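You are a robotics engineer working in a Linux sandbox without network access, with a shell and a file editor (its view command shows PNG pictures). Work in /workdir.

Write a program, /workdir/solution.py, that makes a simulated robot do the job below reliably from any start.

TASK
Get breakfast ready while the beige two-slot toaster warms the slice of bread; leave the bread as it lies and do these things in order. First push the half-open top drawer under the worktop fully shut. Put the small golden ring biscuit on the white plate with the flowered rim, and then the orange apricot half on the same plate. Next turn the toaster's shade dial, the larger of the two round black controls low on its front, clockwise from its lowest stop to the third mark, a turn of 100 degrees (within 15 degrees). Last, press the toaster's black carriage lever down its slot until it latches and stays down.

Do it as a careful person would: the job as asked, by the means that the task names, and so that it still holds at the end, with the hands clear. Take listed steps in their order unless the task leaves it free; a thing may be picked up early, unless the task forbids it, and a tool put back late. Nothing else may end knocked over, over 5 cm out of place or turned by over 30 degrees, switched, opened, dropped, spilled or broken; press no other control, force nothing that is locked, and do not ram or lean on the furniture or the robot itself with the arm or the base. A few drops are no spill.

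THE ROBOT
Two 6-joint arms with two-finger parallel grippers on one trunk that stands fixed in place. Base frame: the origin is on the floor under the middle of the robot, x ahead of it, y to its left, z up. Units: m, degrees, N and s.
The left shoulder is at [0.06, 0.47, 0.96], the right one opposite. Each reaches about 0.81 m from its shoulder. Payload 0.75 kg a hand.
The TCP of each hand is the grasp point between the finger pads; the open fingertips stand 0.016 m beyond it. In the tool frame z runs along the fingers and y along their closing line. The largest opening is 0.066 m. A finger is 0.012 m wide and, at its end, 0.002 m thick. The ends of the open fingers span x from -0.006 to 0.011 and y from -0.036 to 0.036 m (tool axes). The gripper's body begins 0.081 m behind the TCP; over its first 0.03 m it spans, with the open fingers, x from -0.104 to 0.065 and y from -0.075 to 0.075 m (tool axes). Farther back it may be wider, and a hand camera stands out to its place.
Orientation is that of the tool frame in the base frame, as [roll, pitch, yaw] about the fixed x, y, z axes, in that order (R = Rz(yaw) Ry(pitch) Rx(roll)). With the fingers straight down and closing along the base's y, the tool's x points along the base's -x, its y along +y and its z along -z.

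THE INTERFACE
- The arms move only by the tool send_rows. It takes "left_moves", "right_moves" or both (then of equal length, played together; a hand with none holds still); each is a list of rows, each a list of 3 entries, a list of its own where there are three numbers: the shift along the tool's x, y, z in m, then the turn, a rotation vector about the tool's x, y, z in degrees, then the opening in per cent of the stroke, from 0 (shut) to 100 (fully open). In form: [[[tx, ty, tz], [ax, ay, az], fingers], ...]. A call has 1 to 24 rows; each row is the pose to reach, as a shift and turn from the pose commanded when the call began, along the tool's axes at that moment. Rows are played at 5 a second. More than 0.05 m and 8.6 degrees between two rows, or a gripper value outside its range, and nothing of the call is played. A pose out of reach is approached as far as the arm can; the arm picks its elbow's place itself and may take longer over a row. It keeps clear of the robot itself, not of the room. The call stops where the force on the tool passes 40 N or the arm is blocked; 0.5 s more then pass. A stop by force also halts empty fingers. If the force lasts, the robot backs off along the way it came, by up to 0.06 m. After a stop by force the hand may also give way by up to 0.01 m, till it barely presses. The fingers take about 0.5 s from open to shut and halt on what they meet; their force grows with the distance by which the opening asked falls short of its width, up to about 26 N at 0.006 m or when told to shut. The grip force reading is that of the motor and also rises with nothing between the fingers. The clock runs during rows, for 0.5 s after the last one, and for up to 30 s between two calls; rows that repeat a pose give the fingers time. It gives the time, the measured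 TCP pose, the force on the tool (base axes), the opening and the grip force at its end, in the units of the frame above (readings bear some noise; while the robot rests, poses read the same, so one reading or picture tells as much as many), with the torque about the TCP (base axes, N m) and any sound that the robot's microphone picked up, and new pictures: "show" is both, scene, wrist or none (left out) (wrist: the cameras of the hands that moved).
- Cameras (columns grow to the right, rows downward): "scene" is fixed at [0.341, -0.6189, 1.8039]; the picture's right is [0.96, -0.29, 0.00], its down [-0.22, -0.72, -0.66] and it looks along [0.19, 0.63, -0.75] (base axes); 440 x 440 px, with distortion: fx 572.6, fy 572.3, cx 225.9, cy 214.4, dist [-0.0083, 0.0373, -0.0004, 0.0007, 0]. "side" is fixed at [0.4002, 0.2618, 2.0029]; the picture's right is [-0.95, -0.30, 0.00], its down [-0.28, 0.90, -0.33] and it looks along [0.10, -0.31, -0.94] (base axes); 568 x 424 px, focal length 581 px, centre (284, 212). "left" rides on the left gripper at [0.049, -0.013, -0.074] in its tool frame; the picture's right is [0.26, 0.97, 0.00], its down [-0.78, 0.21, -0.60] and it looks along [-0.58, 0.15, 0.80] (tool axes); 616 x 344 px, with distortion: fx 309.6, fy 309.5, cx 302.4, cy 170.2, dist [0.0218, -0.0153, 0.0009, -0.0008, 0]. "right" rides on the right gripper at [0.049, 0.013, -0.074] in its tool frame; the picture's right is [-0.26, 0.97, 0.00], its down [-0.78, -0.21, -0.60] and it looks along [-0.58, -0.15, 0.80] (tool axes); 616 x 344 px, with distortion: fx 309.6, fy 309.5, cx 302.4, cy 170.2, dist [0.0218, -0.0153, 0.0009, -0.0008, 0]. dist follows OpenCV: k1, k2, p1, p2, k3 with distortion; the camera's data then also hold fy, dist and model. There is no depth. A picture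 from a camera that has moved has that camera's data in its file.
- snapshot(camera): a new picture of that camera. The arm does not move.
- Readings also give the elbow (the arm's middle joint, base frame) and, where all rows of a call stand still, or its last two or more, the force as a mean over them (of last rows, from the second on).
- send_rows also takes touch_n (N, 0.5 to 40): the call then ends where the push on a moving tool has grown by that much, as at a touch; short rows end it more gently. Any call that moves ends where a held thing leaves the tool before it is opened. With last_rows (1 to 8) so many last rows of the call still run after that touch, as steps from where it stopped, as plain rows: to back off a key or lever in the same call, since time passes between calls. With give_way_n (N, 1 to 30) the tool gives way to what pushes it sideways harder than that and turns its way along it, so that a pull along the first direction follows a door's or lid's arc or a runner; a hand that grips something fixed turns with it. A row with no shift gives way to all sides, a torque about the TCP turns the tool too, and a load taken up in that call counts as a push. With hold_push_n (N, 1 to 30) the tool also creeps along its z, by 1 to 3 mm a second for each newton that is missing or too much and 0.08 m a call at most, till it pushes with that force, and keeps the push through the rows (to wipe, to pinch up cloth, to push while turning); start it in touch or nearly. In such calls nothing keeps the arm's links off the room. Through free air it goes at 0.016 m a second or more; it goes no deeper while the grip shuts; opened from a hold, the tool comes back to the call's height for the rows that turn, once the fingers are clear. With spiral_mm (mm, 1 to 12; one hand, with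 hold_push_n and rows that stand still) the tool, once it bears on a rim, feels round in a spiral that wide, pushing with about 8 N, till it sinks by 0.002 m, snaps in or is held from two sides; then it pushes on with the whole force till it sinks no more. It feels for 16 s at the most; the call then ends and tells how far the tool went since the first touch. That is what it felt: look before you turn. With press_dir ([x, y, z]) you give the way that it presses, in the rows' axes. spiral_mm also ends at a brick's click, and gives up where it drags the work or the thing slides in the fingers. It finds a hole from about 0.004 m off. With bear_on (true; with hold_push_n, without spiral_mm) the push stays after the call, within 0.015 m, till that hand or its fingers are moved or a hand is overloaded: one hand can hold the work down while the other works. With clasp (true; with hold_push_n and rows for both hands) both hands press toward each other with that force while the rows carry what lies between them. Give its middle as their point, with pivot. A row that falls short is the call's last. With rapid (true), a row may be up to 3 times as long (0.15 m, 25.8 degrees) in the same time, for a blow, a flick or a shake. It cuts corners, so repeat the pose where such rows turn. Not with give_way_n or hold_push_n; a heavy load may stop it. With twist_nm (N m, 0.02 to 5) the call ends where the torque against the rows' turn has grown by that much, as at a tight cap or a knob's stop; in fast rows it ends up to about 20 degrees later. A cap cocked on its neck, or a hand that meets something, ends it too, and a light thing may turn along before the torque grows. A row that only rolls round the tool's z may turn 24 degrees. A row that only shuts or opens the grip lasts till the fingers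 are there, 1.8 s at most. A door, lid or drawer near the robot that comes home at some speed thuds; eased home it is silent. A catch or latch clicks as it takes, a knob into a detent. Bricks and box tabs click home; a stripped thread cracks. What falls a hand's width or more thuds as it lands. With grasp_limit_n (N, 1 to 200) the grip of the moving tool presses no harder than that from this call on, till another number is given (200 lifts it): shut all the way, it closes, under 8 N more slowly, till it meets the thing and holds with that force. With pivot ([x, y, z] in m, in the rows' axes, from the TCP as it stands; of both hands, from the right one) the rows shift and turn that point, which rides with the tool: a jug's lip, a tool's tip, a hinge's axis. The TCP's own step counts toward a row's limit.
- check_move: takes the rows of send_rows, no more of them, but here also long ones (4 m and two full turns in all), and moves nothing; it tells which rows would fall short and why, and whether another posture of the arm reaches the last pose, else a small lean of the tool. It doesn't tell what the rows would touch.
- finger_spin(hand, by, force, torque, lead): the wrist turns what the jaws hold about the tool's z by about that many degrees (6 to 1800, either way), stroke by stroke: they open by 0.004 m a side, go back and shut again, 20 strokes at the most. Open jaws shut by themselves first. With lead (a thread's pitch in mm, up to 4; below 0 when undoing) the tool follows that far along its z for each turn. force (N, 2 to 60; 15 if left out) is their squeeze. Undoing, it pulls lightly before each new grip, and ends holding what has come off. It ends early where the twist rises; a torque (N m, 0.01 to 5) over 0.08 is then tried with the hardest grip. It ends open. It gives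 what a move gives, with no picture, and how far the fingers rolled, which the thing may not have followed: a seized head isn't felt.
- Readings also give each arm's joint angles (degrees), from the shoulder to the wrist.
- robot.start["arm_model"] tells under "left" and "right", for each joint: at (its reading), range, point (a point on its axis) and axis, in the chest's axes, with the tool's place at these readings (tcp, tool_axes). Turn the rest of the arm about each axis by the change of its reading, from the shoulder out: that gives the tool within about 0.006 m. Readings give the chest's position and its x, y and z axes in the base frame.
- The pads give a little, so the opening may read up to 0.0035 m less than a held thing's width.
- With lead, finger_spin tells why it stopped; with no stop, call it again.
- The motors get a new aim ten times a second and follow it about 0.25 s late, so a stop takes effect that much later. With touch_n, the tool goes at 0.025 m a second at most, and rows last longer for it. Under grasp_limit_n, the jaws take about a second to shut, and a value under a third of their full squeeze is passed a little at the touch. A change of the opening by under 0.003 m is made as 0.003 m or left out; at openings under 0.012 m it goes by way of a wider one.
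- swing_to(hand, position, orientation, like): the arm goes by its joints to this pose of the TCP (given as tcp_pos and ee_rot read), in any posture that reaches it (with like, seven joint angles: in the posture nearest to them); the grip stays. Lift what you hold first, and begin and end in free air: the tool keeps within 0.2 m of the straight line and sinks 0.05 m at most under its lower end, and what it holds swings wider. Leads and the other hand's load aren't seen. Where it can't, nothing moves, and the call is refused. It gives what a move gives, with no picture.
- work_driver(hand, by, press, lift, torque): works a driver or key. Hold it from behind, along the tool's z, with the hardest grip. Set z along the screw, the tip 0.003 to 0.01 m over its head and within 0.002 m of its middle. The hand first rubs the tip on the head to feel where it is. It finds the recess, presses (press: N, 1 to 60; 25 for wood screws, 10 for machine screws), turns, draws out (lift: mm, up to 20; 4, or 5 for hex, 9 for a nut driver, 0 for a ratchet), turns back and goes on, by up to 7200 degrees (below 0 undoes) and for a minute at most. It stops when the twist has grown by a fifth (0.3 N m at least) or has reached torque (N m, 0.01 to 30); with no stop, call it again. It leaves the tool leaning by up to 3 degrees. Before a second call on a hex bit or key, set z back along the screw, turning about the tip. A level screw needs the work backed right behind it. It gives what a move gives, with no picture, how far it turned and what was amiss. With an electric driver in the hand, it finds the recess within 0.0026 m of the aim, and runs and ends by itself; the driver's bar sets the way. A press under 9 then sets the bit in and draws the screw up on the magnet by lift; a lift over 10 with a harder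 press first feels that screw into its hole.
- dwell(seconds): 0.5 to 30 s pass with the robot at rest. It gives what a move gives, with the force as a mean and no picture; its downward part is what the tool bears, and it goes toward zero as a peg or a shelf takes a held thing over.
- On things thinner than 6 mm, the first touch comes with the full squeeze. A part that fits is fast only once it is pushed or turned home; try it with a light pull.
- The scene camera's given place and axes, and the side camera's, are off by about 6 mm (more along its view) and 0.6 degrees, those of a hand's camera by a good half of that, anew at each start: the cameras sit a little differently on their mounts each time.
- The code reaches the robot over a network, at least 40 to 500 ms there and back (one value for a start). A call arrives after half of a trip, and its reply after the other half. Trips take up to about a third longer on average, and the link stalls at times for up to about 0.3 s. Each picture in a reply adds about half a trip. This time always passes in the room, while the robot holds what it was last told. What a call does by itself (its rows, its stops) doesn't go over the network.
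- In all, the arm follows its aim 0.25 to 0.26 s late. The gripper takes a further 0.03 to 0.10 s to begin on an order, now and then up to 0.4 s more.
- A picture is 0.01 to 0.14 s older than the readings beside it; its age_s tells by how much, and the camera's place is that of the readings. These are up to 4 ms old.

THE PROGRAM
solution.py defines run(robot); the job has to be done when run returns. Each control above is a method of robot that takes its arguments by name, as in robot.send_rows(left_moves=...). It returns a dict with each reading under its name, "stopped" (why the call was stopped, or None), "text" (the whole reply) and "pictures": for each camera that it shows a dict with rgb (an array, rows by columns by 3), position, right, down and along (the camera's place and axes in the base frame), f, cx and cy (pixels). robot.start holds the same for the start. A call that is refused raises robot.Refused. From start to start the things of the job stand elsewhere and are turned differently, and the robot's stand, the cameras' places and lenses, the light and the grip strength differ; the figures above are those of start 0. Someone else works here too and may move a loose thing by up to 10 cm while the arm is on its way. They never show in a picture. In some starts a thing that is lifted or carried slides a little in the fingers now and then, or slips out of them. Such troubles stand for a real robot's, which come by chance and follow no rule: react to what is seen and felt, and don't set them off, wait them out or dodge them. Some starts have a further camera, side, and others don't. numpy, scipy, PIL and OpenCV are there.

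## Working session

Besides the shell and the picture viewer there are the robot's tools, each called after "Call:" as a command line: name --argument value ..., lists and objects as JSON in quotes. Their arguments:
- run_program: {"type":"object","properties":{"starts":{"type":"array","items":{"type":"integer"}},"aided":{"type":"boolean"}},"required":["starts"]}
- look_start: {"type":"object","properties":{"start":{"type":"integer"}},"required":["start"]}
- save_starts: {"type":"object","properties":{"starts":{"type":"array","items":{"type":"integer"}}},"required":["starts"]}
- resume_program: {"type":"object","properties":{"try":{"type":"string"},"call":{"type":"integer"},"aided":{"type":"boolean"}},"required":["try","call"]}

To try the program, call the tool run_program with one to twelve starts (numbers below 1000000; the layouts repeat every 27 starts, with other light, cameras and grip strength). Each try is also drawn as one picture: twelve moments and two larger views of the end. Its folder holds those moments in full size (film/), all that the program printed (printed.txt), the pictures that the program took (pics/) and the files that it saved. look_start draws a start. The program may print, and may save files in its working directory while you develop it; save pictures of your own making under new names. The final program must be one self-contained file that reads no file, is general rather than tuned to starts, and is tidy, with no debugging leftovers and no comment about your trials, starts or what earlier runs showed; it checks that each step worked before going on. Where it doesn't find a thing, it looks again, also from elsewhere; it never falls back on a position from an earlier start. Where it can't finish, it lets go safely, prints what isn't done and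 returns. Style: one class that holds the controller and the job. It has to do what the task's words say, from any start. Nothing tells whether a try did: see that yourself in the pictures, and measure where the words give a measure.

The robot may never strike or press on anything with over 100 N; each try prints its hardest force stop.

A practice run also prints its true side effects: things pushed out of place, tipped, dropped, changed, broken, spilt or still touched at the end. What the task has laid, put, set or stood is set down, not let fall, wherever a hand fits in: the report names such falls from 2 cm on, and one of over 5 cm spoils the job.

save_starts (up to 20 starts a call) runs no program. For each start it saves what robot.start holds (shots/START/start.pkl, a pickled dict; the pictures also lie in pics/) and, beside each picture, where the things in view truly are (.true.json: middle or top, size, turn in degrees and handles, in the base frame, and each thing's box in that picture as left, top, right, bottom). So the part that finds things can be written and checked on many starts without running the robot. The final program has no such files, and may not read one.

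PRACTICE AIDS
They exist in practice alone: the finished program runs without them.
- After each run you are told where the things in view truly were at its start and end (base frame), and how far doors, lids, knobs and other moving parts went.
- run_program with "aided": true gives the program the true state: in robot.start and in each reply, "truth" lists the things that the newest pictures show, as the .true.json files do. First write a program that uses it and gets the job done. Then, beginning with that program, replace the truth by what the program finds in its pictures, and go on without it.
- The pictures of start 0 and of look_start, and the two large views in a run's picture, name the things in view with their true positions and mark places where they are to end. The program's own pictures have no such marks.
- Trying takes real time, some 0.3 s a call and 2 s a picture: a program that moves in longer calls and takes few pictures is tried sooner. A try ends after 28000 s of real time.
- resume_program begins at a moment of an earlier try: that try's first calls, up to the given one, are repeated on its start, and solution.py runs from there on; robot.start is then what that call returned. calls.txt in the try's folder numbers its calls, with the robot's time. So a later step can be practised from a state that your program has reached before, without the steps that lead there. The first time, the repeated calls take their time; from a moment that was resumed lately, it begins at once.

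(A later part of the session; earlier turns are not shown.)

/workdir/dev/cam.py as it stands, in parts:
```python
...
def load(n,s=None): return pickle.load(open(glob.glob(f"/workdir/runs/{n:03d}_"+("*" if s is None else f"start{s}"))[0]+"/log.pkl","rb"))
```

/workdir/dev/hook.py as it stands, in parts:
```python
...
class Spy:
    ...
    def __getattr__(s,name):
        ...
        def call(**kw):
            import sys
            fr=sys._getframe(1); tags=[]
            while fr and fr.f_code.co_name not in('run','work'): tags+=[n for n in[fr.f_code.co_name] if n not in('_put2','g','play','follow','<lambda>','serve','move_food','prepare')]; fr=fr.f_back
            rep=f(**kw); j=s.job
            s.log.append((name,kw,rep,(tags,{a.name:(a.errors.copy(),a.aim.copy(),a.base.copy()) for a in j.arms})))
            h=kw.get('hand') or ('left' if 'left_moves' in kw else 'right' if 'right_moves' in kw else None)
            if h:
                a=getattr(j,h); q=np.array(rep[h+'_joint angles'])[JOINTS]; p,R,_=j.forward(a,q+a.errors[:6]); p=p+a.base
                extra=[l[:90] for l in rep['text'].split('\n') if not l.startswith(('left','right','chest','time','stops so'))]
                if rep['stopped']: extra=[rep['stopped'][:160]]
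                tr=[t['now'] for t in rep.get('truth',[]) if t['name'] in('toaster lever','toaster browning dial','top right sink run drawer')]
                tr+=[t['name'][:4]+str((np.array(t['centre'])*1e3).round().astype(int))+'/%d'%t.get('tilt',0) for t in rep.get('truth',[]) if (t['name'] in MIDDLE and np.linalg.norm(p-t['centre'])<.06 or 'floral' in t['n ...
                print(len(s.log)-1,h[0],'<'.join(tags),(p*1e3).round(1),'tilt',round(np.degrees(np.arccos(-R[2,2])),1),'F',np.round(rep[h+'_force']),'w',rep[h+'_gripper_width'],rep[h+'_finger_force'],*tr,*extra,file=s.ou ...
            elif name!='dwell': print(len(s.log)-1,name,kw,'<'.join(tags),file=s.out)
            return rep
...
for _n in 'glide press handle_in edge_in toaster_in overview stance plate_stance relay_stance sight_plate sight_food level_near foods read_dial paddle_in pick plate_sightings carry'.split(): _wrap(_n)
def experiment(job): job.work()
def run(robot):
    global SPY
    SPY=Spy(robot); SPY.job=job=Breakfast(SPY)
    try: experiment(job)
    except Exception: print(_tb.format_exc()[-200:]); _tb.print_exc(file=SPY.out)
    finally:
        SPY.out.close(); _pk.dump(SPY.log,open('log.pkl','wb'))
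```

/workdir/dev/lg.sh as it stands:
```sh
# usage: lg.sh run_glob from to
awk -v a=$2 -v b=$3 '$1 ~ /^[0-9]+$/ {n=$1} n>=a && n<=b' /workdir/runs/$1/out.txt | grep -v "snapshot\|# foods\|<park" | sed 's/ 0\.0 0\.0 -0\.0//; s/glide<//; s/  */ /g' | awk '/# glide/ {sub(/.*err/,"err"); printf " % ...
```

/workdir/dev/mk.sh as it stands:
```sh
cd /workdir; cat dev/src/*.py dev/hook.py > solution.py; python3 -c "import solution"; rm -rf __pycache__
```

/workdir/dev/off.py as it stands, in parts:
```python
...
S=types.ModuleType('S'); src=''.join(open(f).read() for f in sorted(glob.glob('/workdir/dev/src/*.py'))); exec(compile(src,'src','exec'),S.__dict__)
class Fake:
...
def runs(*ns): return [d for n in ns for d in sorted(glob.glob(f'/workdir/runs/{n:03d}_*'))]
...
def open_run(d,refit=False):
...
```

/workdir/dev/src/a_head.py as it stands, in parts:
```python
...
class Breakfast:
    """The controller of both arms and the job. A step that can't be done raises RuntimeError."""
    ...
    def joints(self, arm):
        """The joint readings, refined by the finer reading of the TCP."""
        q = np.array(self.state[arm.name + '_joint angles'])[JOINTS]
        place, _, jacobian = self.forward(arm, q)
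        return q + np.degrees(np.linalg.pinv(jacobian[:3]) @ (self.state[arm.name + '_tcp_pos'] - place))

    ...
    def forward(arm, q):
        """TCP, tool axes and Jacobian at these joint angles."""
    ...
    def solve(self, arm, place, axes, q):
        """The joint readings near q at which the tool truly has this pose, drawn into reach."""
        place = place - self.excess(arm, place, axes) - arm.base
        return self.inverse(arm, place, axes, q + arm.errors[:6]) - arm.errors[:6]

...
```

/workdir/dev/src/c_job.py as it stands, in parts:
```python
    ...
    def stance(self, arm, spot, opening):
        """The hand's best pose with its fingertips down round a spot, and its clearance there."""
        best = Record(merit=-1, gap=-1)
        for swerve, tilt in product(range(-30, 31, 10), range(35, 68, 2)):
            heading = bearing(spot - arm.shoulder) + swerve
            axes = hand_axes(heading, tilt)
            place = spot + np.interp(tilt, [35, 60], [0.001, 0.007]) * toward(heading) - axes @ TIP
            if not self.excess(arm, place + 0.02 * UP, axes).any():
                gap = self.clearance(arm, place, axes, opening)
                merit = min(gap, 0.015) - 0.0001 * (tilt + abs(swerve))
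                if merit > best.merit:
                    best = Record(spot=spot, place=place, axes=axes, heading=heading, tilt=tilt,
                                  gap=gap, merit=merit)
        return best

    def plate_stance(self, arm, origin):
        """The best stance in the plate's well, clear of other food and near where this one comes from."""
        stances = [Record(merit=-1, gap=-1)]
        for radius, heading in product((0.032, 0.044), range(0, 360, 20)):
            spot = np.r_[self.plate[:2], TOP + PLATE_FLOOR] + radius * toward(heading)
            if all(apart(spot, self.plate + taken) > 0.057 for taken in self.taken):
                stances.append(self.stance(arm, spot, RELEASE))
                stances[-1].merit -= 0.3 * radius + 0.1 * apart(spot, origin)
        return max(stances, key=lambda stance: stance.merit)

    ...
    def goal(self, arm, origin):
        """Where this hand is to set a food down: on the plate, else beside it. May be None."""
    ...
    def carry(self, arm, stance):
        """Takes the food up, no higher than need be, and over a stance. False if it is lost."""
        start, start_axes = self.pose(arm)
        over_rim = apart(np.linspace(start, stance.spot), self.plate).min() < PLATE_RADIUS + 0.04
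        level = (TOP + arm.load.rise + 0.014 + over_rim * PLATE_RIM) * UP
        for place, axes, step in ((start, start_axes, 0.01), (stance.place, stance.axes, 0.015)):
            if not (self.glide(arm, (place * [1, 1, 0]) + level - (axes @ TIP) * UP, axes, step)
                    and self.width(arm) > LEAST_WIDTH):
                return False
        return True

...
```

View /workdir/runs/017_start0/film.png

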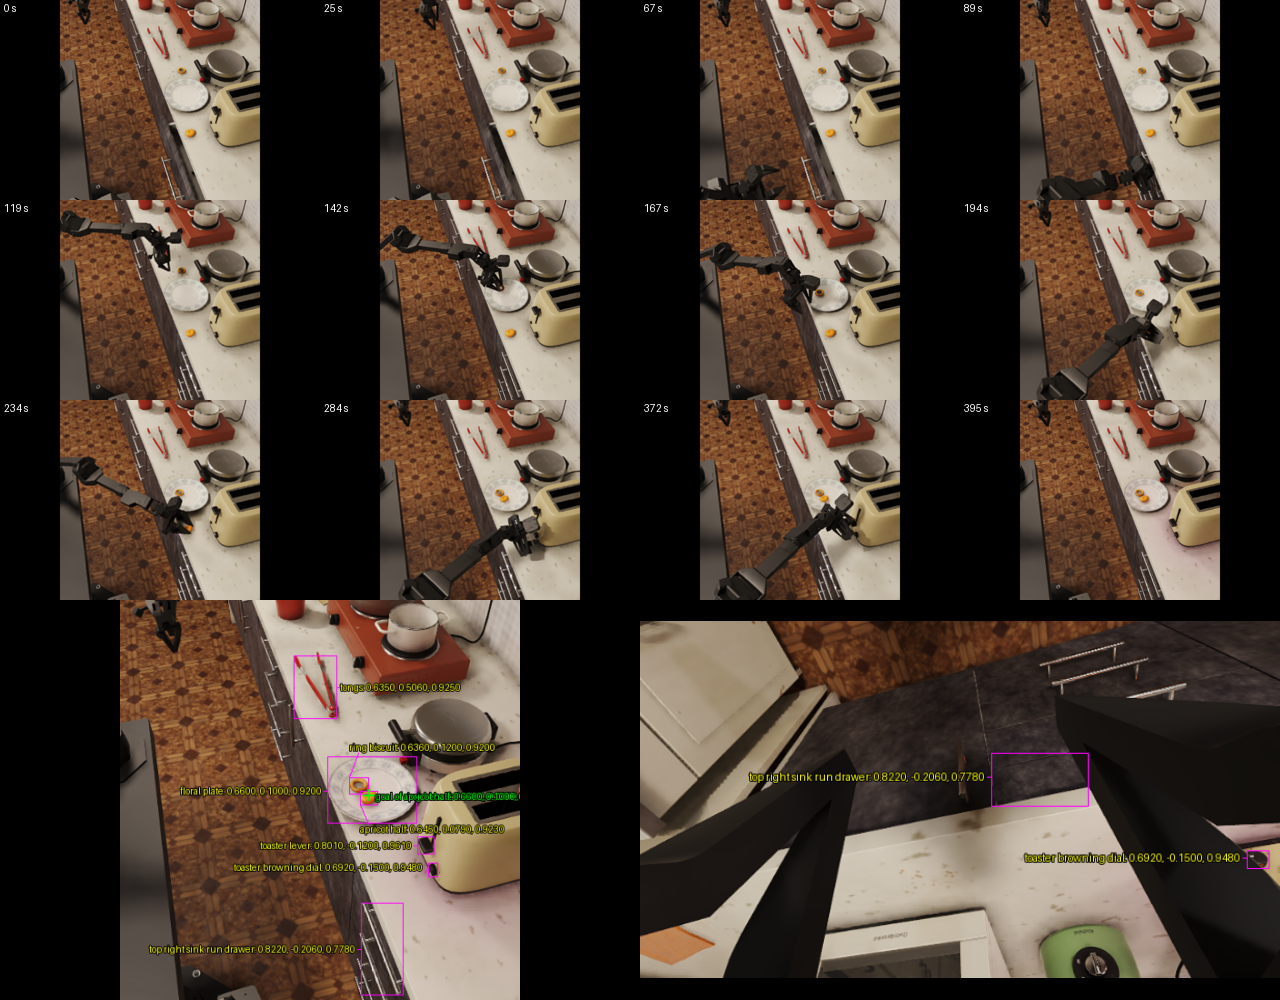

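```bash
cd /workdir/dev; python3 - <<'E'
p='src/c_job.py'; s=open(p).read()
def rep(a,b,cnt=1):
    global s
    assert s.count(a)==cnt,(a,s.count(a)); s=s.replace(a,b)
rep('min(gap, 0.015)','min(gap, 0.01)')
rep('> 0.057 for taken','> 0.062 for taken')
rep('arm.load.rise + 0.014 + over_rim','arm.load.rise + 0.012 + over_rim')
open(p,'w').write(s)
p='hook.py'; s=open(p).read()
rep('def experiment(job)','''_follow=Breakfast.follow; TRACK=[]
def _follow2(s,arm,poses,touching=False):
    lags=arm.lags.copy(); q0=s.joints(arm); r=_follow(s,arm,poses,touching); q=s.joints(arm)
    TRACK.append((len(SPY.log)-1,arm.name,touching or not r,lags,q0,s.solve(arm,*poses[-1],q),q,arm.aim.copy(),len(poses))); return r
Breakfast.follow=_follow2
def experiment(job)''')
rep("not in('_put2',","not in('_follow2',")
rep("SPY.out.close();","SPY.out.close(); _pk.dump(TRACK,open('track.pkl','wb'));")
open(p,'w').write(s)
E
sh mk.sh; cat > t34.py <<'E'
from off import *
j,V,T,L=open_run(runs(13)[0])
j.edge=0.575
for a in j.arms: a.base=np.zeros(3)
def f(s): return 'none' if s is None or s.gap==-1 else '%s h%.0f t%d gap%.1f'%(((s.spot-j.plate)[:2]*1e3).round(),s.heading,s.tilt,s.gap*1e3)
for pl,dy in(([.66,.10],0),([.652,.108],0),([.655,.118],0),([.66,.05],-.05)):
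    j.toaster=S.Record(dial=np.array([0.691,-0.149+dy,0.949]),inward=np.array([1.,0,0]))
    for b in ([.696,.261],[.61,.3]):
        j.plate=np.r_[pl,.931]; j.taken=[]; s=j.goal(j.left,np.r_[b[0],b[1]+dy,.91]); j.taken=[s.spot-j.plate]
        print(pl,'biscuit',f(s),'| apricot L',f(j.goal(j.left,np.array([.603,pl[1]-.165,.91]))),'| R',f(j.goal(j.right,np.array([.62,-.12+dy,.91]))))
E
python3 t34.py
```

```text
[0.66, 0.1] biscuit [-16.  28.] h-30 t35 gap10.6 | apricot L [  6. -32.] h-34 t45 gap9.2 | R [ -57. -170.] h36 t35 gap9.6
[0.66, 0.1] biscuit [-16.  28.] h-30 t35 gap10.6 | apricot L [  6. -32.] h-34 t45 gap9.2 | R [ -57. -170.] h36 t35 gap9.6
[0.652, 0.108] biscuit [-6. 32.] h-29 t35 gap9.2 | apricot L [ -6. -32.] h-34 t39 gap10.1 | R [ -49. -180.] h36 t35 gap9.0
[0.652, 0.108] biscuit [-16.  28.] h-30 t35 gap10.6 | apricot L [  6. -32.] h-33 t41 gap15.7 | R [ -49. -180.] h36 t35 gap9.0
[0.655, 0.118] biscuit [25. 21.] h-28 t37 gap10.5 | apricot L [-16. -28.] h-53 t37 gap10.6 | R [ -52. -180.] h37 t35 gap11.9
[0.655, 0.118] biscuit [-16.  28.] h-29 t35 gap10.5 | apricot L [  6. -32.] h-33 t41 gap15.5 | R [ -52. -180.] h37 t35 gap11.9
[0.66, 0.05] biscuit [-16.  28.] h-34 t37 gap10.4 | apricot L [-22. -38.] h-38 t49 gap-1.4 | R [-22. -38.] h40 t53 gap0.5
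[0.66, 0.05] biscuit [-16.  28.] h-34 t37 gap10.4 | apricot L [-22. -38.] h-38 t49 gap-1.4 | R [-22. -38.] h40 t53 gap0.5
```

Call:
run_program --starts '[1,2,3,4]' --aided true

```text
start 1: the program ran to its end; ended at 396 s after 283 calls; force stops 0; side effects: none; picture: runs/018_start1/film.png
truly, at the start (base frame, m): top right sink run drawer middle [0.732, -0.256, 0.778], slid to 0.09 (shut 0.0, open 0.475); ring biscuit middle [0.599, 0.232, 0.915], turned -132.0 degrees; floral plate middle [0.66, 0.05, 0.92], turned 90.0 degrees; apricot half middle [0.608, -0.163, 0.918], turned 50.0 degrees; toaster browning dial middle [0.692, -0.2, 0.948], turned to 0.0 degrees (shut 0.0, open 250.0); toaster lever middle [0.801, -0.17, 1.036], slid to -0.0 (shut 0.0, open 0.076); tongs middle [0.635, 0.456, 0.925], turned 90.0 degrees
truly, at the end (base frame, m): top right sink run drawer middle [0.822, -0.256, 0.778], slid to 0.0 (shut 0.0, open 0.475); ring biscuit middle [0.64, 0.079, 0.92], turned -141.0 degrees; floral plate middle [0.66, 0.05, 0.92], turned 90.0 degrees; apricot half middle [0.649, 0.027, 0.923], turned 61.0 degrees; toaster browning dial middle [0.692, -0.2, 0.948], turned to 100.1 degrees (shut 0.0, open 250.0); toaster lever middle [0.801, -0.17, 0.961], slid to 0.0754 (shut 0.0, open 0.076); tongs middle [0.635, 0.456, 0.925], turned 90.0 degrees
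truly, parts that move: top right sink run drawer slides from 0 (shut) to 475 (open) mm: 90 at the start, 0 to 90 on the way, 0 at the end; toaster browning dial turns from 0 (shut) to 250 (open) degrees: 0 at the start, 0 to 105.2 on the way, 100.1 at the end; toaster lever slides from 0 (shut) to 76 (open) mm: -0 at the start, -0 to 76 on the way, 75.4 at the end; right hot plate heat dial turns from 210 (shut) to 0 (open) degrees: 210 at the start, 210 to 210 on the way, 210 at the end; waffle iron switch slides from 0 (shut) to 14 (open) mm: -0 at the start, -0 to -0 on the way, -0 at the end; toaster cancel button slides from 0 (shut) to 2 (open) mm: -0 at the start, -0 to -0 on the way, -0 at the end; waffle iron lid turns from 0 (shut) to 102 (open) degrees: -0 at the start, -0 to -0 on the way, -0 at the end; blender speed dial turns from 0 (shut) to 120 (open) degrees: 0 at the start, 0 to 0 on the way, 0 at the end
Breakfast is ready.

start 2: the program ran to its end; ended at 389 s after 353 calls; force stops 14, the hardest at 40 N; side effects: none; picture: runs/018_start2/film.png
truly, at the start (base frame, m): top right sink run drawer middle [0.732, -0.206, 0.778], slid to 0.09 (shut 0.0, open 0.475); ring biscuit middle [0.722, 0.274, 0.915], turned 103.0 degrees; floral plate middle [0.66, 0.1, 0.92], turned 90.0 degrees; apricot half middle [0.627, -0.11, 0.918], turned -158.0 degrees; toaster browning dial middle [0.692, -0.15, 0.948], turned to 0.0 degrees (shut 0.0, open 250.0); toaster lever middle [0.801, -0.12, 1.036], slid to -0.0 (shut 0.0, open 0.076); tongs middle [0.635, 0.506, 0.925], turned 90.0 degrees
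truly, at the end (base frame, m): top right sink run drawer middle [0.822, -0.206, 0.778], slid to 0.0001 (shut 0.0, open 0.475); ring biscuit middle [0.653, 0.134, 0.92], turned 121.0 degrees; floral plate middle [0.66, 0.101, 0.92], turned 90.0 degrees; apricot half middle [0.693, 0.075, 0.923], turned -157.0 degrees; toaster browning dial middle [0.692, -0.15, 0.948], turned to 0.0 degrees (shut 0.0, open 250.0); toaster lever middle [0.801, -0.12, 1.036], slid to -0.0 (shut 0.0, open 0.076); tongs middle [0.635, 0.506, 0.925], turned 90.0 degrees
truly, parts that move: top right sink run drawer slides from 0 (shut) to 475 (open) mm: 90 at the start, 0.1 to 90 on the way, 0.1 at the end; toaster browning dial turns from 0 (shut) to 250 (open) degrees: 0 at the start, 0 to 0 on the way, 0 at the end; toaster lever slides from 0 (shut) to 76 (open) mm: -0 at the start, -0 to -0 on the way, -0 at the end; right hot plate heat dial turns from 210 (shut) to 0 (open) degrees: 210 at the start, 210 to 210 on the way, 210 at the end; waffle iron switch slides from 0 (shut) to 14 (open) mm: -0 at the start, -0 to -0 on the way, -0 at the end; toaster cancel button slides from 0 (shut) to 2 (open) mm: -0 at the start, -0 to -0 on the way, -0 at the end; waffle iron lid turns from 0 (shut) to 102 (open) degrees: -0 at the start, -0 to -0 on the way, -0 at the end; blender speed dial turns from 0 (shut) to 120 (open) degrees: 0 at the start, 0 to 0 on the way, 0 at the end
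Stopped: the left arm met something on its way. Not done: the apricot onto the plate, setting the dial, pressing the lever.

start 3: the program ran to its end; ended at 403 s after 335 calls; force stops 0; side effects: none; picture: runs/018_start3/film.png
truly, at the start (base frame, m): top right sink run drawer middle [0.732, -0.206, 0.778], slid to 0.09 (shut 0.0, open 0.475); ring biscuit middle [0.717, 0.297, 0.915], turned -34.0 degrees; floral plate middle [0.66, 0.1, 0.92], turned 90.0 degrees; apricot half middle [0.655, -0.129, 0.918], turned 43.0 degrees; toaster browning dial middle [0.692, -0.15, 0.948], turned to 0.0 degrees (shut 0.0, open 250.0); toaster lever middle [0.801, -0.12, 1.036], slid to -0.0 (shut 0.0, open 0.076); tongs middle [0.635, 0.506, 0.925], turned 90.0 degrees
truly, at the end (base frame, m): top right sink run drawer middle [0.822, -0.206, 0.778], slid to 0.0001 (shut 0.0, open 0.475); ring biscuit middle [0.642, 0.129, 0.92], turned -58.0 degrees; floral plate middle [0.66, 0.1, 0.92], turned 90.0 degrees; apricot half middle [0.65, 0.075, 0.923], turned 42.0 degrees; toaster browning dial middle [0.692, -0.151, 0.948], turned to 99.9 degrees (shut 0.0, open 250.0); toaster lever middle [0.801, -0.121, 0.961], slid to 0.0754 (shut 0.0, open 0.076); tongs middle [0.635, 0.506, 0.925], turned 90.0 degrees
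truly, parts that move: top right sink run drawer slides from 0 (shut) to 475 (open) mm: 90 at the start, 0.1 to 90 on the way, 0.1 at the end; toaster browning dial turns from 0 (shut) to 250 (open) degrees: 0 at the start, 0 to 104.6 on the way, 99.9 at the end; toaster lever slides from 0 (shut) to 76 (open) mm: -0 at the start, -0 to 76 on the way, 75.4 at the end; right hot plate heat dial turns from 210 (shut) to 0 (open) degrees: 210 at the start, 210 to 210 on the way, 210 at the end; waffle iron switch slides from 0 (shut) to 14 (open) mm: -0 at the start, -0 to -0 on the way, -0 at the end; toaster cancel button slides from 0 (shut) to 2 (open) mm: -0 at the start, -0 to -0 on the way, -0 at the end; waffle iron lid turns from 0 (shut) to 102 (open) degrees: -0 at the start, -0 to -0 on the way, -0 at the end; blender speed dial turns from 0 (shut) to 120 (open) degrees: 0 at the start, 0 to 0 on the way, 0 at the end
Breakfast is ready.

start 4: the program ran to its end; ended at 455 s after 319 calls; force stops 0; side effects: none; picture: runs/018_start4/film.png
truly, at the start (base frame, m): top right sink run drawer middle [0.732, -0.206, 0.778], slid to 0.09 (shut 0.0, open 0.475); ring biscuit middle [0.661, 0.305, 0.915], turned -122.0 degrees; floral plate middle [0.652, 0.108, 0.92], turned -90.0 degrees; apricot half middle [0.627, -0.14, 0.918], turned 125.0 degrees; toaster browning dial middle [0.692, -0.15, 0.948], turned to 0.0 degrees (shut 0.0, open 250.0); toaster lever middle [0.801, -0.12, 1.036], slid to -0.0 (shut 0.0, open 0.076); tongs middle [0.635, 0.506, 0.925], turned 90.0 degrees
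truly, at the end (base frame, m): top right sink run drawer middle [0.822, -0.206, 0.778], slid to 0.0 (shut 0.0, open 0.475); ring biscuit middle [0.636, 0.134, 0.92], turned -136.0 degrees; floral plate middle [0.652, 0.108, 0.92], turned -90.0 degrees; apricot half middle [0.634, 0.082, 0.923], turned 120.0 degrees; toaster browning dial middle [0.692, -0.15, 0.948], turned to 100.0 degrees (shut 0.0, open 250.0); toaster lever middle [0.801, -0.12, 0.961], slid to 0.0754 (shut 0.0, open 0.076); tongs middle [0.635, 0.506, 0.925], turned 90.0 degrees
truly, parts that move: top right sink run drawer slides from 0 (shut) to 475 (open) mm: 90 at the start, 0 to 90 on the way, 0 at the end; toaster browning dial turns from 0 (shut) to 250 (open) degrees: 0 at the start, 0 to 106.3 on the way, 100 at the end; toaster lever slides from 0 (shut) to 76 (open) mm: -0 at the start, -0 to 75.8 on the way, 75.4 at the end; right hot plate heat dial turns from 210 (shut) to 0 (open) degrees: 210 at the start, 210 to 210 on the way, 210 at the end; waffle iron switch slides from 0 (shut) to 14 (open) mm: -0 at the start, -0 to -0 on the way, -0 at the end; toaster cancel button slides from 0 (shut) to 2 (open) mm: -0 at the start, -0 to -0 on the way, -0 at the end; waffle iron lid turns from 0 (shut) to 102 (open) degrees: -0 at the start, -0 to -0 on the way, -0 at the end; blender speed dial turns from 0 (shut) to 120 (open) degrees: 0 at the start, 0 to 0 on the way, 0 at the end
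Breakfast is ready.
```

```bash
cd /workdir/dev; sh lg.sh 018_start2 92 360 210 | grep -v "plate_sightings\|fingers<\|width<"
```

```text
93 r swing<station<survey<shut_drawer [ 306.7 -469.3 1143.8] tilt 3.9 F [12. 2. 7.] w 0.0658 0.1 0.0001 0.0 -0.0
 # handle_in [ 0.5724 -0.21 0.801 ]
 # overview [0.7228 0.2767 0.915 ]
 # stance {place=[0.7068 0.2813 0.9276] gap=0.0314 h-16 t35}
97 l swing<look_at<sight_plate [ 537.5 195.7 1077.3] tilt 23.6 F [-20. 12. -11.] w 0.0659 0.0 0.0001 0.0 -0.0
 # sight_plate [0.6574 0.102 0.931 ]
100 l look_at<sight_food [ 641.5 236. 1013.1] tilt 28.1 F [-18. 8. -5.] w 0.0659 0.1 0.0001 0.0 -0.0 err [ 0.7 -0.6 0.2]
103 l look_at<sight_food [ 665.6 318.5 1008. ] tilt 27.8 F [-10. 2. -2.] w 0.0659 0.0 0.0001 0.0 -0.0 err [ 0.4 -0. -4.6]
 # level_near 0.9115
 # sight_food [0.7173 0.2744 0.9115]
 # stance {place=[0.7156 0.2749 0.9276] gap=0.0282 h-17 t35}
 # plate_stance {place=[0.6504 0.1344 0.9326] gap=0.0092 h-30 t35}
108 l pick [672.7 288.7 961.5] tilt 34.6 F [31. -8. 2.] w 0.0659 0.0 0.0001 0.0 -0.0 err [ 0. 0.7 -2. ]
111 l pick [715.7 274.5 941.3] tilt 34.9 F [-35. 12. -6.] w 0.0659 0.1 0.0001 0.0 -0.0 ring[722 274 915]/0 err [-0.3 -0.5 0.8]
112 l pick [716.9 275. 928.4] tilt 35.6 F [23. -7. 15.] w 0.0659 0.0 0.0001 0.0 -0.0 ring[722 274 915]/0 err [ 1. -0.3 2.7]
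 # pick True
116 l carry [718.1 275.3 964.9] tilt 36.0 F [-20. 8. -2.] w 0.0445 2.6 0.0001 0.0 -0.0 ring[723 274 950]/0 err [-0.1 0.3 0.4]
118 l carry [710.4 260.5 962.7] tilt 35.7 F [-36. 12. -7.] w 0.0445 3.2 0.0001 0.0 -0.0 ring[715 260 948]/0 stopped in row 3 (left hand): the force on the tool passed its limit at 40 N (the readings are from af
 # carry False
121 l shift<let_go [707.3 263.4 998. ] tilt 35.5 F [-35. 12. -9.] w 0.0586 0.0 0.0001 0.0 -0.0 flor[660 100 920]/0 err [ 0.4 -0.2 -11.4] err [ 63.7 -19.9 -46.1]
 # overview [0.718 0.2635 0.915 ]
 # stance {place=[0.702 0.2685 0.9276] gap=0.0213 h-17 t35}
129 l swing<look_at<sight_plate [ 537.6 196.4 1077.3] tilt 23.3 F [-20. 13. -10.] w 0.0654 0.1 0.0001 0.0 -0.0
 # sight_plate [0.6574 0.102 0.931 ]
132 l look_at<sight_food [ 635.6 225.4 1015.4] tilt 28.4 F [-28. 12. -8.] w 0.0654 0.2 0.0001 0.0 -0.0 err [0.4 0.6 3.3]
135 l look_at<sight_food [ 660.9 306.2 1013.5] tilt 28.2 F [-4. 0. 2.] w 0.0654 0.1 0.0001 0.0 -0.0 err [-0.3 0.5 1.3]
 # level_near 0.911
 # sight_food [0.7131 0.2611 0.911 ]
 # stance {place=[0.7114 0.2616 0.9276] gap=0.0178 h-18 t35}
 # plate_stance {place=[0.6504 0.1344 0.9326] gap=0.0092 h-30 t35}
140 l pick [668.8 276.6 960.5] tilt 34.6 F [ 6. -1. 6.] w 0.0654 0.1 0.0001 0.0 -0.0 err [ 0.2 1.1 -3.2]
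143 l pick [711.4 261.8 942.3] tilt 35.3 F [-35. 13. -5.] w 0.0654 0.0 0.0001 0.0 -0.0 ring[717 261 915]/0 err [-0.4 0.2 1.6]
144 l pick [712.2 260.5 929.2] tilt 35.5 F [15. -4. 11.] w 0.0654 0.1 0.0001 0.0 -0.0 ring[717 261 915]/0 err [ 0.6 -1.5 3.5]
 # pick True
148 l carry [714.2 259.9 967.5] tilt 36.2 F [-36. 13. -8.] w 0.0446 3.2 0.0001 0.0 -0.0 ring[718 259 950]/0 err [ 0.1 -0.3 0.5]
150 l carry [706.2 243.7 965.2] tilt 35.7 F [-20. 8. -4.] w 0.0446 2.5 0.0001 0.0 -0.0 ring[710 244 948]/0 stopped in row 3 (left hand): the force on the tool passed its limit at 40 N (the readings are from aft
 # carry False
153 l shift<let_go [ 702.9 246.5 1002.3] tilt 35.7 F [-34. 12. -9.] w 0.0586 0.1 0.0001 0.0 -0.0 flor[660 100 920]/0 err [ 0.5 0.5 -7.4] err [ 65.5 -21.9 -46.9]
 # overview [0.7116 0.2464 0.915 ]
 # stance {place=[0.6958 0.2518 0.9276] gap=0.0081 h-19 t35}
161 l swing<look_at<sight_plate [ 537.6 196.4 1077.3] tilt 23.4 F [-20. 12. -10.] w 0.0656 0.2 0.0001 0.0 -0.0
 # sight_plate [0.6574 0.102 0.931 ]
164 l look_at<sight_food [ 628. 209.4 1016.7] tilt 28.3 F [-28. 13. -8.] w 0.0656 0.0 0.0001 0.0 -0.0 err [ 0.1 -0.3 4.2]
167 l look_at<sight_food [ 657.4 290. 1011.9] tilt 28.3 F [-15. 3. -4.] w 0.0656 0.0 0.0001 0.0 -0.0 err [ 1.2 -0.7 -0.4]
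 # level_near 0.911
 # sight_food [0.7066 0.2442 0.911 ]
 # stance {place=[0.7053 0.2453 0.9276] gap=0.0102 h-39 t35}
 # plate_stance {place=[0.6504 0.1344 0.9326] gap=0.0092 h-30 t35}
172 l pick [670.8 274. 964.6] tilt 35.1 F [ 7. -2. 8.] w 0.0656 0.1 0.0001 0.0 -0.0 err [-0.3 0.1 0.8]
175 l pick [706.6 246.8 942.3] tilt 34.8 F [-37. 12. -6.] w 0.0656 0.1 0.0001 0.0 -0.0 ring[711 244 915]/0 err [0.3 0.6 2. ]
176 l pick [705.7 245.8 935.5] tilt 34.8 F [-30. 8. -6.] w 0.0656 0.0 0.0001 0.0 -0.0 ring[711 244 915]/0 stopped in row 4 (left hand): the force on the tool passed its limit at 40 N (the readings are from afte
 # pick False err [ 0.3 -1.2 -4.9]
 # overview [0.7115 0.2464 0.915 ]
 # stance {place=[0.6957 0.2518 0.9276] gap=0.0081 h-19 t35}
182 l swing<look_at<sight_plate [ 537.9 197.3 1077.7] tilt 23.5 F [-20. 12. -10.] w 0.0656 0.1 0.0001 0.0 -0.0
 # sight_plate [0.6574 0.102 0.931 ]
185 l look_at<sight_food [ 628.2 210.9 1017.7] tilt 28.3 F [-22. 11. -5.] w 0.0656 0.0 0.0001 0.0 -0.0 err [-0.1 0.5 4.4]
188 l look_at<sight_food [ 657.6 289.3 1014.4] tilt 28.7 F [ 4. -3. 5.] w 0.0656 0.0 0.0001 0.0 -0.0 err [ 1.9 -0.9 2.2]
 # level_near 0.9105
 # sight_food [0.7073 0.2442 0.9105]
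 # stance {place=[0.7058 0.245 0.9276] gap=0.0091 h-29 t35}
 # plate_stance {place=[0.6504 0.1344 0.9326] gap=0.0092 h-30 t35}
193 l pick [665.6 266.5 964.4] tilt 35.2 F [ 5. -2. 8.] w 0.0656 0.0 0.0001 0.0 -0.0 err [-0.9 -0.2 1.9]
196 l pick [705.6 246. 942.3] tilt 35.0 F [-36. 12. -6.] w 0.0656 0.0 0.0001 0.0 -0.0 ring[711 244 915]/0 err [-0.5 0.4 1.6]
197 l pick [706.3 244.8 928.8] tilt 35.3 F [23. -8. 15.] w 0.0653 0.1 0.0001 0.0 -0.0 ring[711 244 915]/0 err [ 0.1 -0.8 3.7]
 # pick True
201 l carry [706.2 247. 962.6] tilt 35.2 F [-36. 13. -8.] w 0.0438 4.2 0.0001 0.0 -0.0 ring[710 245 949]/0 err [-0.4 1. 0.7]
203 l carry [699.5 235.4 962.2] tilt 35.0 F [-35. 12. -6.] w 0.0438 4.5 0.0001 0.0 -0.0 ring[704 234 948]/0 stopped in row 3 (left hand): the force on the tool passed its limit at 40 N (the readings are from af
 # carry False
206 l shift<let_go [696.3 239.8 995.8] tilt 34.0 F [-32. 11. -9.] w 0.0579 0.1 0.0001 0.0 -0.0 flor[660 100 920]/0 err [ 0.6 -0. -11.3] err [ 62.5 -29.9 -49.7]
 # overview [0.7054 0.2386 0.915 ]
 # stance {place=[0.6899 0.2453 0.9273] gap=0.0078 h-50 t41}
214 l swing<look_at<sight_plate [ 538.2 196.4 1078.1] tilt 23.6 F [-21. 12. -10.] w 0.0659 0.0 0.0001 0.0 -0.0
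 # sight_plate [0.6584 0.101 0.931 ]
217 l look_at<sight_food [ 622.2 202.5 1015.8] tilt 28.3 F [-24. 12. -7.] w 0.0659 0.0 0.0001 0.0 -0.0 err [-0.3 -0.5 3.2]
220 l look_at<sight_food [ 651. 281.7 1014. ] tilt 28.0 F [-31. 9. -11.] w 0.0659 0.0 0.0001 0.0 -0.0 err [-0.5 -0.6 2.3]
 # level_near 0.91
 # sight_food [0.7013 0.2361 0.91 ]
 # stance {place=[0.6998 0.2379 0.9269] gap=0.007 h-50 t45}
 # plate_stance {place=[0.6514 0.1334 0.9326] gap=0.0092 h-30 t35}
225 l pick [670.3 273.6 963.7] tilt 45.1 F [ 6. -2. 7.] w 0.0659 0.0 0.0001 0.0 -0.0 err [-0.8 0.7 1.8]
228 l pick [699.6 239. 937.7] tilt 44.7 F [-33. 7. -4.] w 0.0659 0.0 0.0001 0.0 -0.0 ring[705 236 915]/0 err [-1. 1.1 -0.5]
229 l pick [701.6 239.6 928. ] tilt 45.5 F [ 7. 0. 10.] w 0.0658 0.0 0.0001 0.0 -0.0 ring[705 236 915]/0 err [0.7 0.8 4.4]
 # pick True
233 l carry [701. 239.2 957.3] tilt 45.0 F [-4. 0. -9.] w 0.0381 3.0 0.0001 0.0 -0.0 ring[706 237 944]/0 err [-0.7 -0.1 -5. ]
235 l carry [651.6 134.1 963.5] tilt 35.2 F [-32. 20. -7.] w 0.0381 3.1 0.0001 0.0 -0.0 ring[654 133 950]/10 err [-0.5 0.4 0.3]
 # carry True
239 l put [651.6 133.7 941.4] tilt 34.8 F [ 4. -2. 6.] w 0.0381 3.4 0.0001 0.0 -0.0 ring[654 133 928]/11 err [-0.2 -0.1 -0.6]
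242 l shift<let_go [645.8 135. 979.6] tilt 34.3 F [ -2. 1. -10.] w 0.052 0.1 0.0001 0.0 -0.0 flor[660 100 920]/0 err [ 0. -0.4 -4.7] err [0.1 1. 1.5]
 # overview [0.6558 0.1318 0.915 ]
 # overview [ 0.6278 -0.1038 0.9185]
 # stance {gap=-1}
 # stance {place=[ 0.6137 -0.1128 0.9276] gap=0.014 h33 t35}
251 r swing<look_at<sight_plate [ 514.2 -52.3 1042.7] tilt 23.6 F [-18. -18. -8.] w 0.0658 0.0 0.0001 0.0 -0.0
 # sight_plate [0.6524 0.099 0.931 ]
254 r look_at<sight_food [ 535.8 -97.2 1010.5] tilt 27.5 F [22. 18. 5.] w 0.0658 0.1 0.0001 0.0 -0.0 err [ 1. -0.3 -4.1]
257 r look_at<sight_food [ 580.8 -168.8 1014.1] tilt 28.0 F [ 6. 5. -5.] w 0.0658 0.0 0.0001 0.0 -0.0 err [-0.4 0.4 -0.8]
 # level_near 0.908
 # sight_food [ 0.6254 -0.1089 0.908 ]
 # stance {place=[ 0.6238 -0.11 0.9274] gap=0.0122 h33 t39}
 # plate_stance {place=[0.6274 0.0581 0.9289] gap=-0.0064 h43 t65}
 # relay_stance {place=[ 0.5991 -0.072 0.9276] gap=0.011 h36 t35}
262 r pick [ 585.8 -133.9 959. ] tilt 38.9 F [2. 0. 5.] w 0.0658 0.1 0.0001 0.0 -0.0 err [ 0. -0.1 -1.5]
265 r pick [ 623.7 -109.8 936.8] tilt 38.9 F [-21. -13. -2.] w 0.0658 0.1 0.0001 0.0 -0.0 apri[ 627 -110 918]/0 err [-0.5 -0.1 -0.6]
266 r pick [ 623.5 -109.5 925.9] tilt 39.2 F [-3. -3. 9.] w 0.0654 0.1 0.0001 0.0 -0.0 apri[ 627 -110 918]/0 err [-0.3 -0.2 4. ]
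 # pick True
270 r carry [ 625.5 -109.7 939. ] tilt 39.1 F [-1. -1. -7.] w 0.0317 3.7 0.0001 0.0 -0.0 apri[ 628 -110 930]/0 err [ 0.5 -0.2 -0.9]
272 r carry [598.2 -71.2 940. ] tilt 35.0 F [-22. -16. -4.] w 0.0317 3.8 0.0001 0.0 -0.0 apri[600 -72 931]/4 err [-0.7 0.4 0.1]
 # carry True
276 r put [598.2 -72.3 931. ] tilt 34.9 F [-10. -6. 1.] w 0.0317 4.5 0.0001 0.0 -0.0 apri[600 -73 921]/5 err [-1.5 0.1 -2.5]
279 r shift<let_go [594.1 -76. 970.9] tilt 34.4 F [ 5. 4. -7.] w 0.0456 0.0 0.0001 0.0 -0.0 flor[660 100 920]/0 apri[599 -74 918]/0 err [ 0.4 -0.1 -2.9] err [-0.1 -0. -0.3]
 # overview [ 0.6003 -0.067 0.9185]
 # stance {place=[ 0.5875 -0.0549 0.9259] gap=0.0136 h-35 t53}
287 l swing<look_at<sight_plate [ 537.3 196.1 1077.8] tilt 23.3 F [-21. 13. -10.] w 0.0659 0.1 0.0001 0.0 -0.0
 # sight_plate [0.6574 0.102 0.931 ]
290 l swing<look_at<sight_food [481.9 -27.7 987.6] tilt 26.7 F [-21. 28. -9.] w 0.0659 0.0 0.0001 0.0 -0.0
293 l look_at<sight_food [ 539.3 23.4 1002.1] tilt 28.6 F [ -6. 5. -10.] w 0.0659 0.0 0.0001 0.0 -0.0 err [-31.5 28.2 -13.8]
 # level_near 0.909
 # sight_food [ 0.5971 -0.0704 0.909 ]
 # stance {place=[ 0.5947 -0.0687 0.925 ] gap=0.0141 h-35 t59}
 # plate_stance {place=[0.6773 0.0653 0.9315] gap=0.0089 h-33 t49}
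298 l pick [560.3 -44. 959.7] tilt 50.0 F [ 5. -6. 7.] w 0.0659 0.0 0.0001 0.0 -0.0 err [ 0.2 0.1 -0.3]
301 l pick [594.9 -70.2 937.8] tilt 59.2 F [-23. 30. -0.] w 0.0659 0.0 0.0001 0.0 -0.0 apri[599 -74 918]/0 err [-0. -1.3 1.9]
302 l pick [595.9 -69.7 924.5] tilt 59.8 F [ 3. -5. 5.] w 0.0659 0.0 0.0001 0.0 -0.0 apri[599 -74 918]/0 err [ 1.4 -0.4 3.6]
 # pick True
306 l carry [595.5 -69.4 954. ] tilt 59.2 F [-4. 5. -8.] w 0.0347 3.7 0.0001 0.0 -0.0 apri[600 -71 948]/1 err [-1. -0.4 -3.9]
308 l carry [598. -60.7 950. ] tilt 58.0 F [-18. 22. -1.] w 0.0347 3.6 0.0001 0.0 -0.0 apri[602 -62 944]/2 stopped in row 3 (left hand): the force on the tool passed its limit at 40 N (the readings are from aft
 # carry False
311 l shift<let_go [ 592.2 -61. 1001.9] tilt 59.8 F [-20. 24. -6.] w 0.0486 0.0 0.0001 0.0 -0.0 flor[660 100 920]/0 stopped in row 6 (left hand): the force on the tool passed its limit at 40 N (the readings are
 # overview [ 0.6036 -0.0575 0.9185]
 # stance {place=[ 0.5903 -0.0459 0.9256] gap=0.0192 h-24 t55}
319 l swing<look_at<sight_plate [ 537.9 196.6 1078. ] tilt 23.4 F [-21. 12. -11.] w 0.0658 0.0 0.0001 0.0 -0.0
 # sight_plate [0.6584 0.101 0.931 ]
322 l swing<look_at<sight_food [486.8 -21.2 988. ] tilt 26.4 F [-22. 25. -7.] w 0.0658 0.0 0.0001 0.0 -0.0
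325 l look_at<sight_food [ 544.8 29.1 1011.6] tilt 29.5 F [-5. 4. -7.] w 0.0658 0.0 0.0001 0.0 -0.0 err [-29.3 25.9 -5.1]
 # level_near 0.9075
 # sight_food [ 0.602 -0.0626 0.9075]
 # stance {place=[ 0.5987 -0.0611 0.9243] gap=0.0187 h-25 t63}
 # plate_stance {place=[0.6899 0.0741 0.9312] gap=0.01 h-32 t51}
330 l pick [551.7 5. 982.2] tilt 35.7 F [-1. 1. -2.] w 0.0658 0.1 0.0001 0.0 -0.0 stopped in row 4 (left hand): the force on the tool passed its limit at 40 N (the readings are from after the stop); the command
333 l pick [598.8 -57.6 934.8] tilt 62.9 F [-18. 25. 4.] w 0.0658 0.1 0.0001 0.0 -0.0 apri[603 -64 918]/0 err [-0.7 3.1 0.6]
334 l pick [598.4 -59.5 924.8] tilt 63.5 F [-17. 24. 7.] w 0.0658 0.3 0.0001 0.0 -0.0 apri[603 -64 918]/0 err [-0.4 2.1 5.8]
 # pick True
338 l carry [595.8 -54.6 949.7] tilt 62.6 F [-1. 3. -9.] w 0.0358 3.4 0.0001 0.0 -0.0 apri[603 -56 944]/1 err [-3. 1.7 -7.1]
340 l carry [688.7 77. 956.4] tilt 50.7 F [10. -6. 6.] w 0.0358 2.8 0.0001 0.0 -0.0 apri[694 74 948]/13 err [-1.6 2.4 -2.6]
 # carry True
344 l put [689.4 76.5 932.2] tilt 50.4 F [14. -8. 7.] w 0.0357 2.6 0.0001 0.0 -0.0 apri[694 74 925]/8 err [-0.8 2.2 -5.7]
347 l shift<let_go [682. 79.9 969.1] tilt 49.6 F [-2. 2. -9.] w 0.0498 0.1 0.0001 0.0 -0.0 flor[660 101 920]/0 apri[693 75 923]/0 err [-0.5 -0.1 -9.8] err [ 63. -39.2 -27.8] err [ 2.1 -4. -10.8]
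```

```bash
cd /workdir/dev; cat > t35.py <<'E'
from off import *
L=pickle.load(open(runs(18)[1]+'/log.pkl','rb'))
seen=set()
for i,(name,kw,rep,info) in enumerate(L):
    if rep.get('stopped'):
        h=kw.get('hand') or ('left' if 'left_moves' in kw else 'right')
        print(i,name,info[0][:3],rep[h+'_force'],rep[h+'_joint angles'][3],len(kw.get(h+'_moves',[])),rep['stopped'][:14],'|',rep['stopped'][105:420] if rep['stopped'][105:150] not in seen else ''); seen.add(rep['stopped'][105:150])
print()
for d in runs(9,10,11,12,17,18):
    L=pickle.load(open(d+'/log.pkl','rb')); j=S.Breakfast(Fake(L)); out=[]
    for a in j.arms:
        tq=[];F=[]
        for name,kw,rep,info in L:
            if (a.name+'_moves' in kw or kw.get('hand')==a.name) and 'press' not in info[0]:
                j.state=rep; q=j.joints(a); J=j.forward(a,q)[2]; w=np.r_[rep[a.name+'_force'],rep[a.name+'_torque']]
                if q[2]>55 and name=='swing_to': tq.append(J.T@w)
                F.append((q[2],np.linalg.norm(w[:3])))
        if tq:
            tq=np.array(tq); F=np.array(F)
            out.append('%s sh %.1f el %.1f max %.0f@%.0f'%(a.name[0],np.percentile(np.abs(tq[:,1]),80),np.percentile(np.abs(tq[:,2]),80),F[:,1].max(),F[F[:,1].argmax(),0]))
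    print(d[-12:],' | '.join(out))
E
python3 t35.py
```

```text
118 send_rows ['glide', 'carry'] [-35.8, 12.3, -6.9] 37.2 12 stopped in row |  the stop); the commanded pose is now the measured one
122 send_rows ['glide', 'shift', 'park'] [-32.0, 10.8, -9.8] 39.0 6 stopped in row | 
150 send_rows ['glide', 'carry'] [-20.5, 8.2, -4.5] 35.4 11 stopped in row | 
154 send_rows ['glide', 'shift', 'park'] [-34.2, 13.6, -9.9] 35.7 6 stopped in row | 
176 send_rows ['glide', 'pick'] [-30.5, 8.1, -6.0] 33.3 6 stopped in row | 
203 send_rows ['glide', 'carry'] [-34.6, 12.4, -6.4] 36.1 10 stopped in row | 
207 send_rows ['glide', 'shift', 'park'] [-34.8, 12.1, -9.1] 33.9 6 stopped in row | 
308 send_rows ['glide', 'carry'] [-17.9, 21.5, -1.4] 31.1 12 stopped in row | 
311 send_rows ['glide', 'shift', 'let_go'] [-19.7, 24.5, -5.7] 27.9 6 stopped in row | 
312 send_rows ['glide', 'shift', 'park'] [-23.4, 28.7, -4.7] 37.3 6 stopped in row | 
330 send_rows ['glide', 'pick'] [-1.1, 0.8, -2.1] 36.3 7 stopped in row | 
345 send_rows ['fingers', 'let_go'] [25.0, -15.7, 5.1] 32.6 1 stopped in row | 
348 send_rows ['glide', 'shift', 'park'] [-32.4, 20.5, -6.2] 34.0 6 stopped in row | 
351 swing_to ['swing', 'station', 'park'] [-29.0, 16.1, -7.0] 38.1 0 stopped (left  | ); the commanded pose is now the measured one

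/009_start13 l sh 1.6 el 4.6 max 27@47 | r sh 1.5 el 5.7 max 34@40
/010_start10 l sh 1.5 el 5.1 max 25@54 | r sh 0.9 el 4.9 max 29@31
/010_start11 l sh 2.1 el 5.2 max 28@49 | r sh 1.3 el 5.6 max 34@50
/010_start14 l sh 1.8 el 4.4 max 24@47 | r sh 1.3 el 4.9 max 29@32
/010_start17 l sh 1.3 el 4.7 max 27@47 | r sh 1.2 el 4.8 max 29@57
/010_start20 l sh 1.1 el 5.1 max 27@54 | r sh 1.2 el 5.7 max 32@29
s/010_start8 l sh 1.9 el 5.3 max 29@26 | r sh 1.7 el 4.8 max 26@47
s/011_start0 l sh 0.8 el 3.3 max 19@68 | r sh 0.7 el 4.5 max 16@82
s/012_start0 l sh 0.7 el 4.6 max 28@53 | r sh 1.8 el 5.1 max 26@54
s/017_start0 l sh 1.9 el 5.6 max 38@30 | r sh 2.0 el 5.1 max 34@44
s/018_start1 l sh 0.8 el 4.4 max 37@34 | r sh 1.8 el 4.4 max 31@26
s/018_start2 l sh 3.2 el 7.4 max 39@34 | r sh 1.5 el 4.6 max 29@55
s/018_start3 l sh 2.5 el 5.7 max 38@31 | r sh 2.1 el 5.5 max 35@49
s/018_start4 l sh 1.9 el 5.7 max 34@28 | r sh 2.2 el 4.6 max 31@40
```

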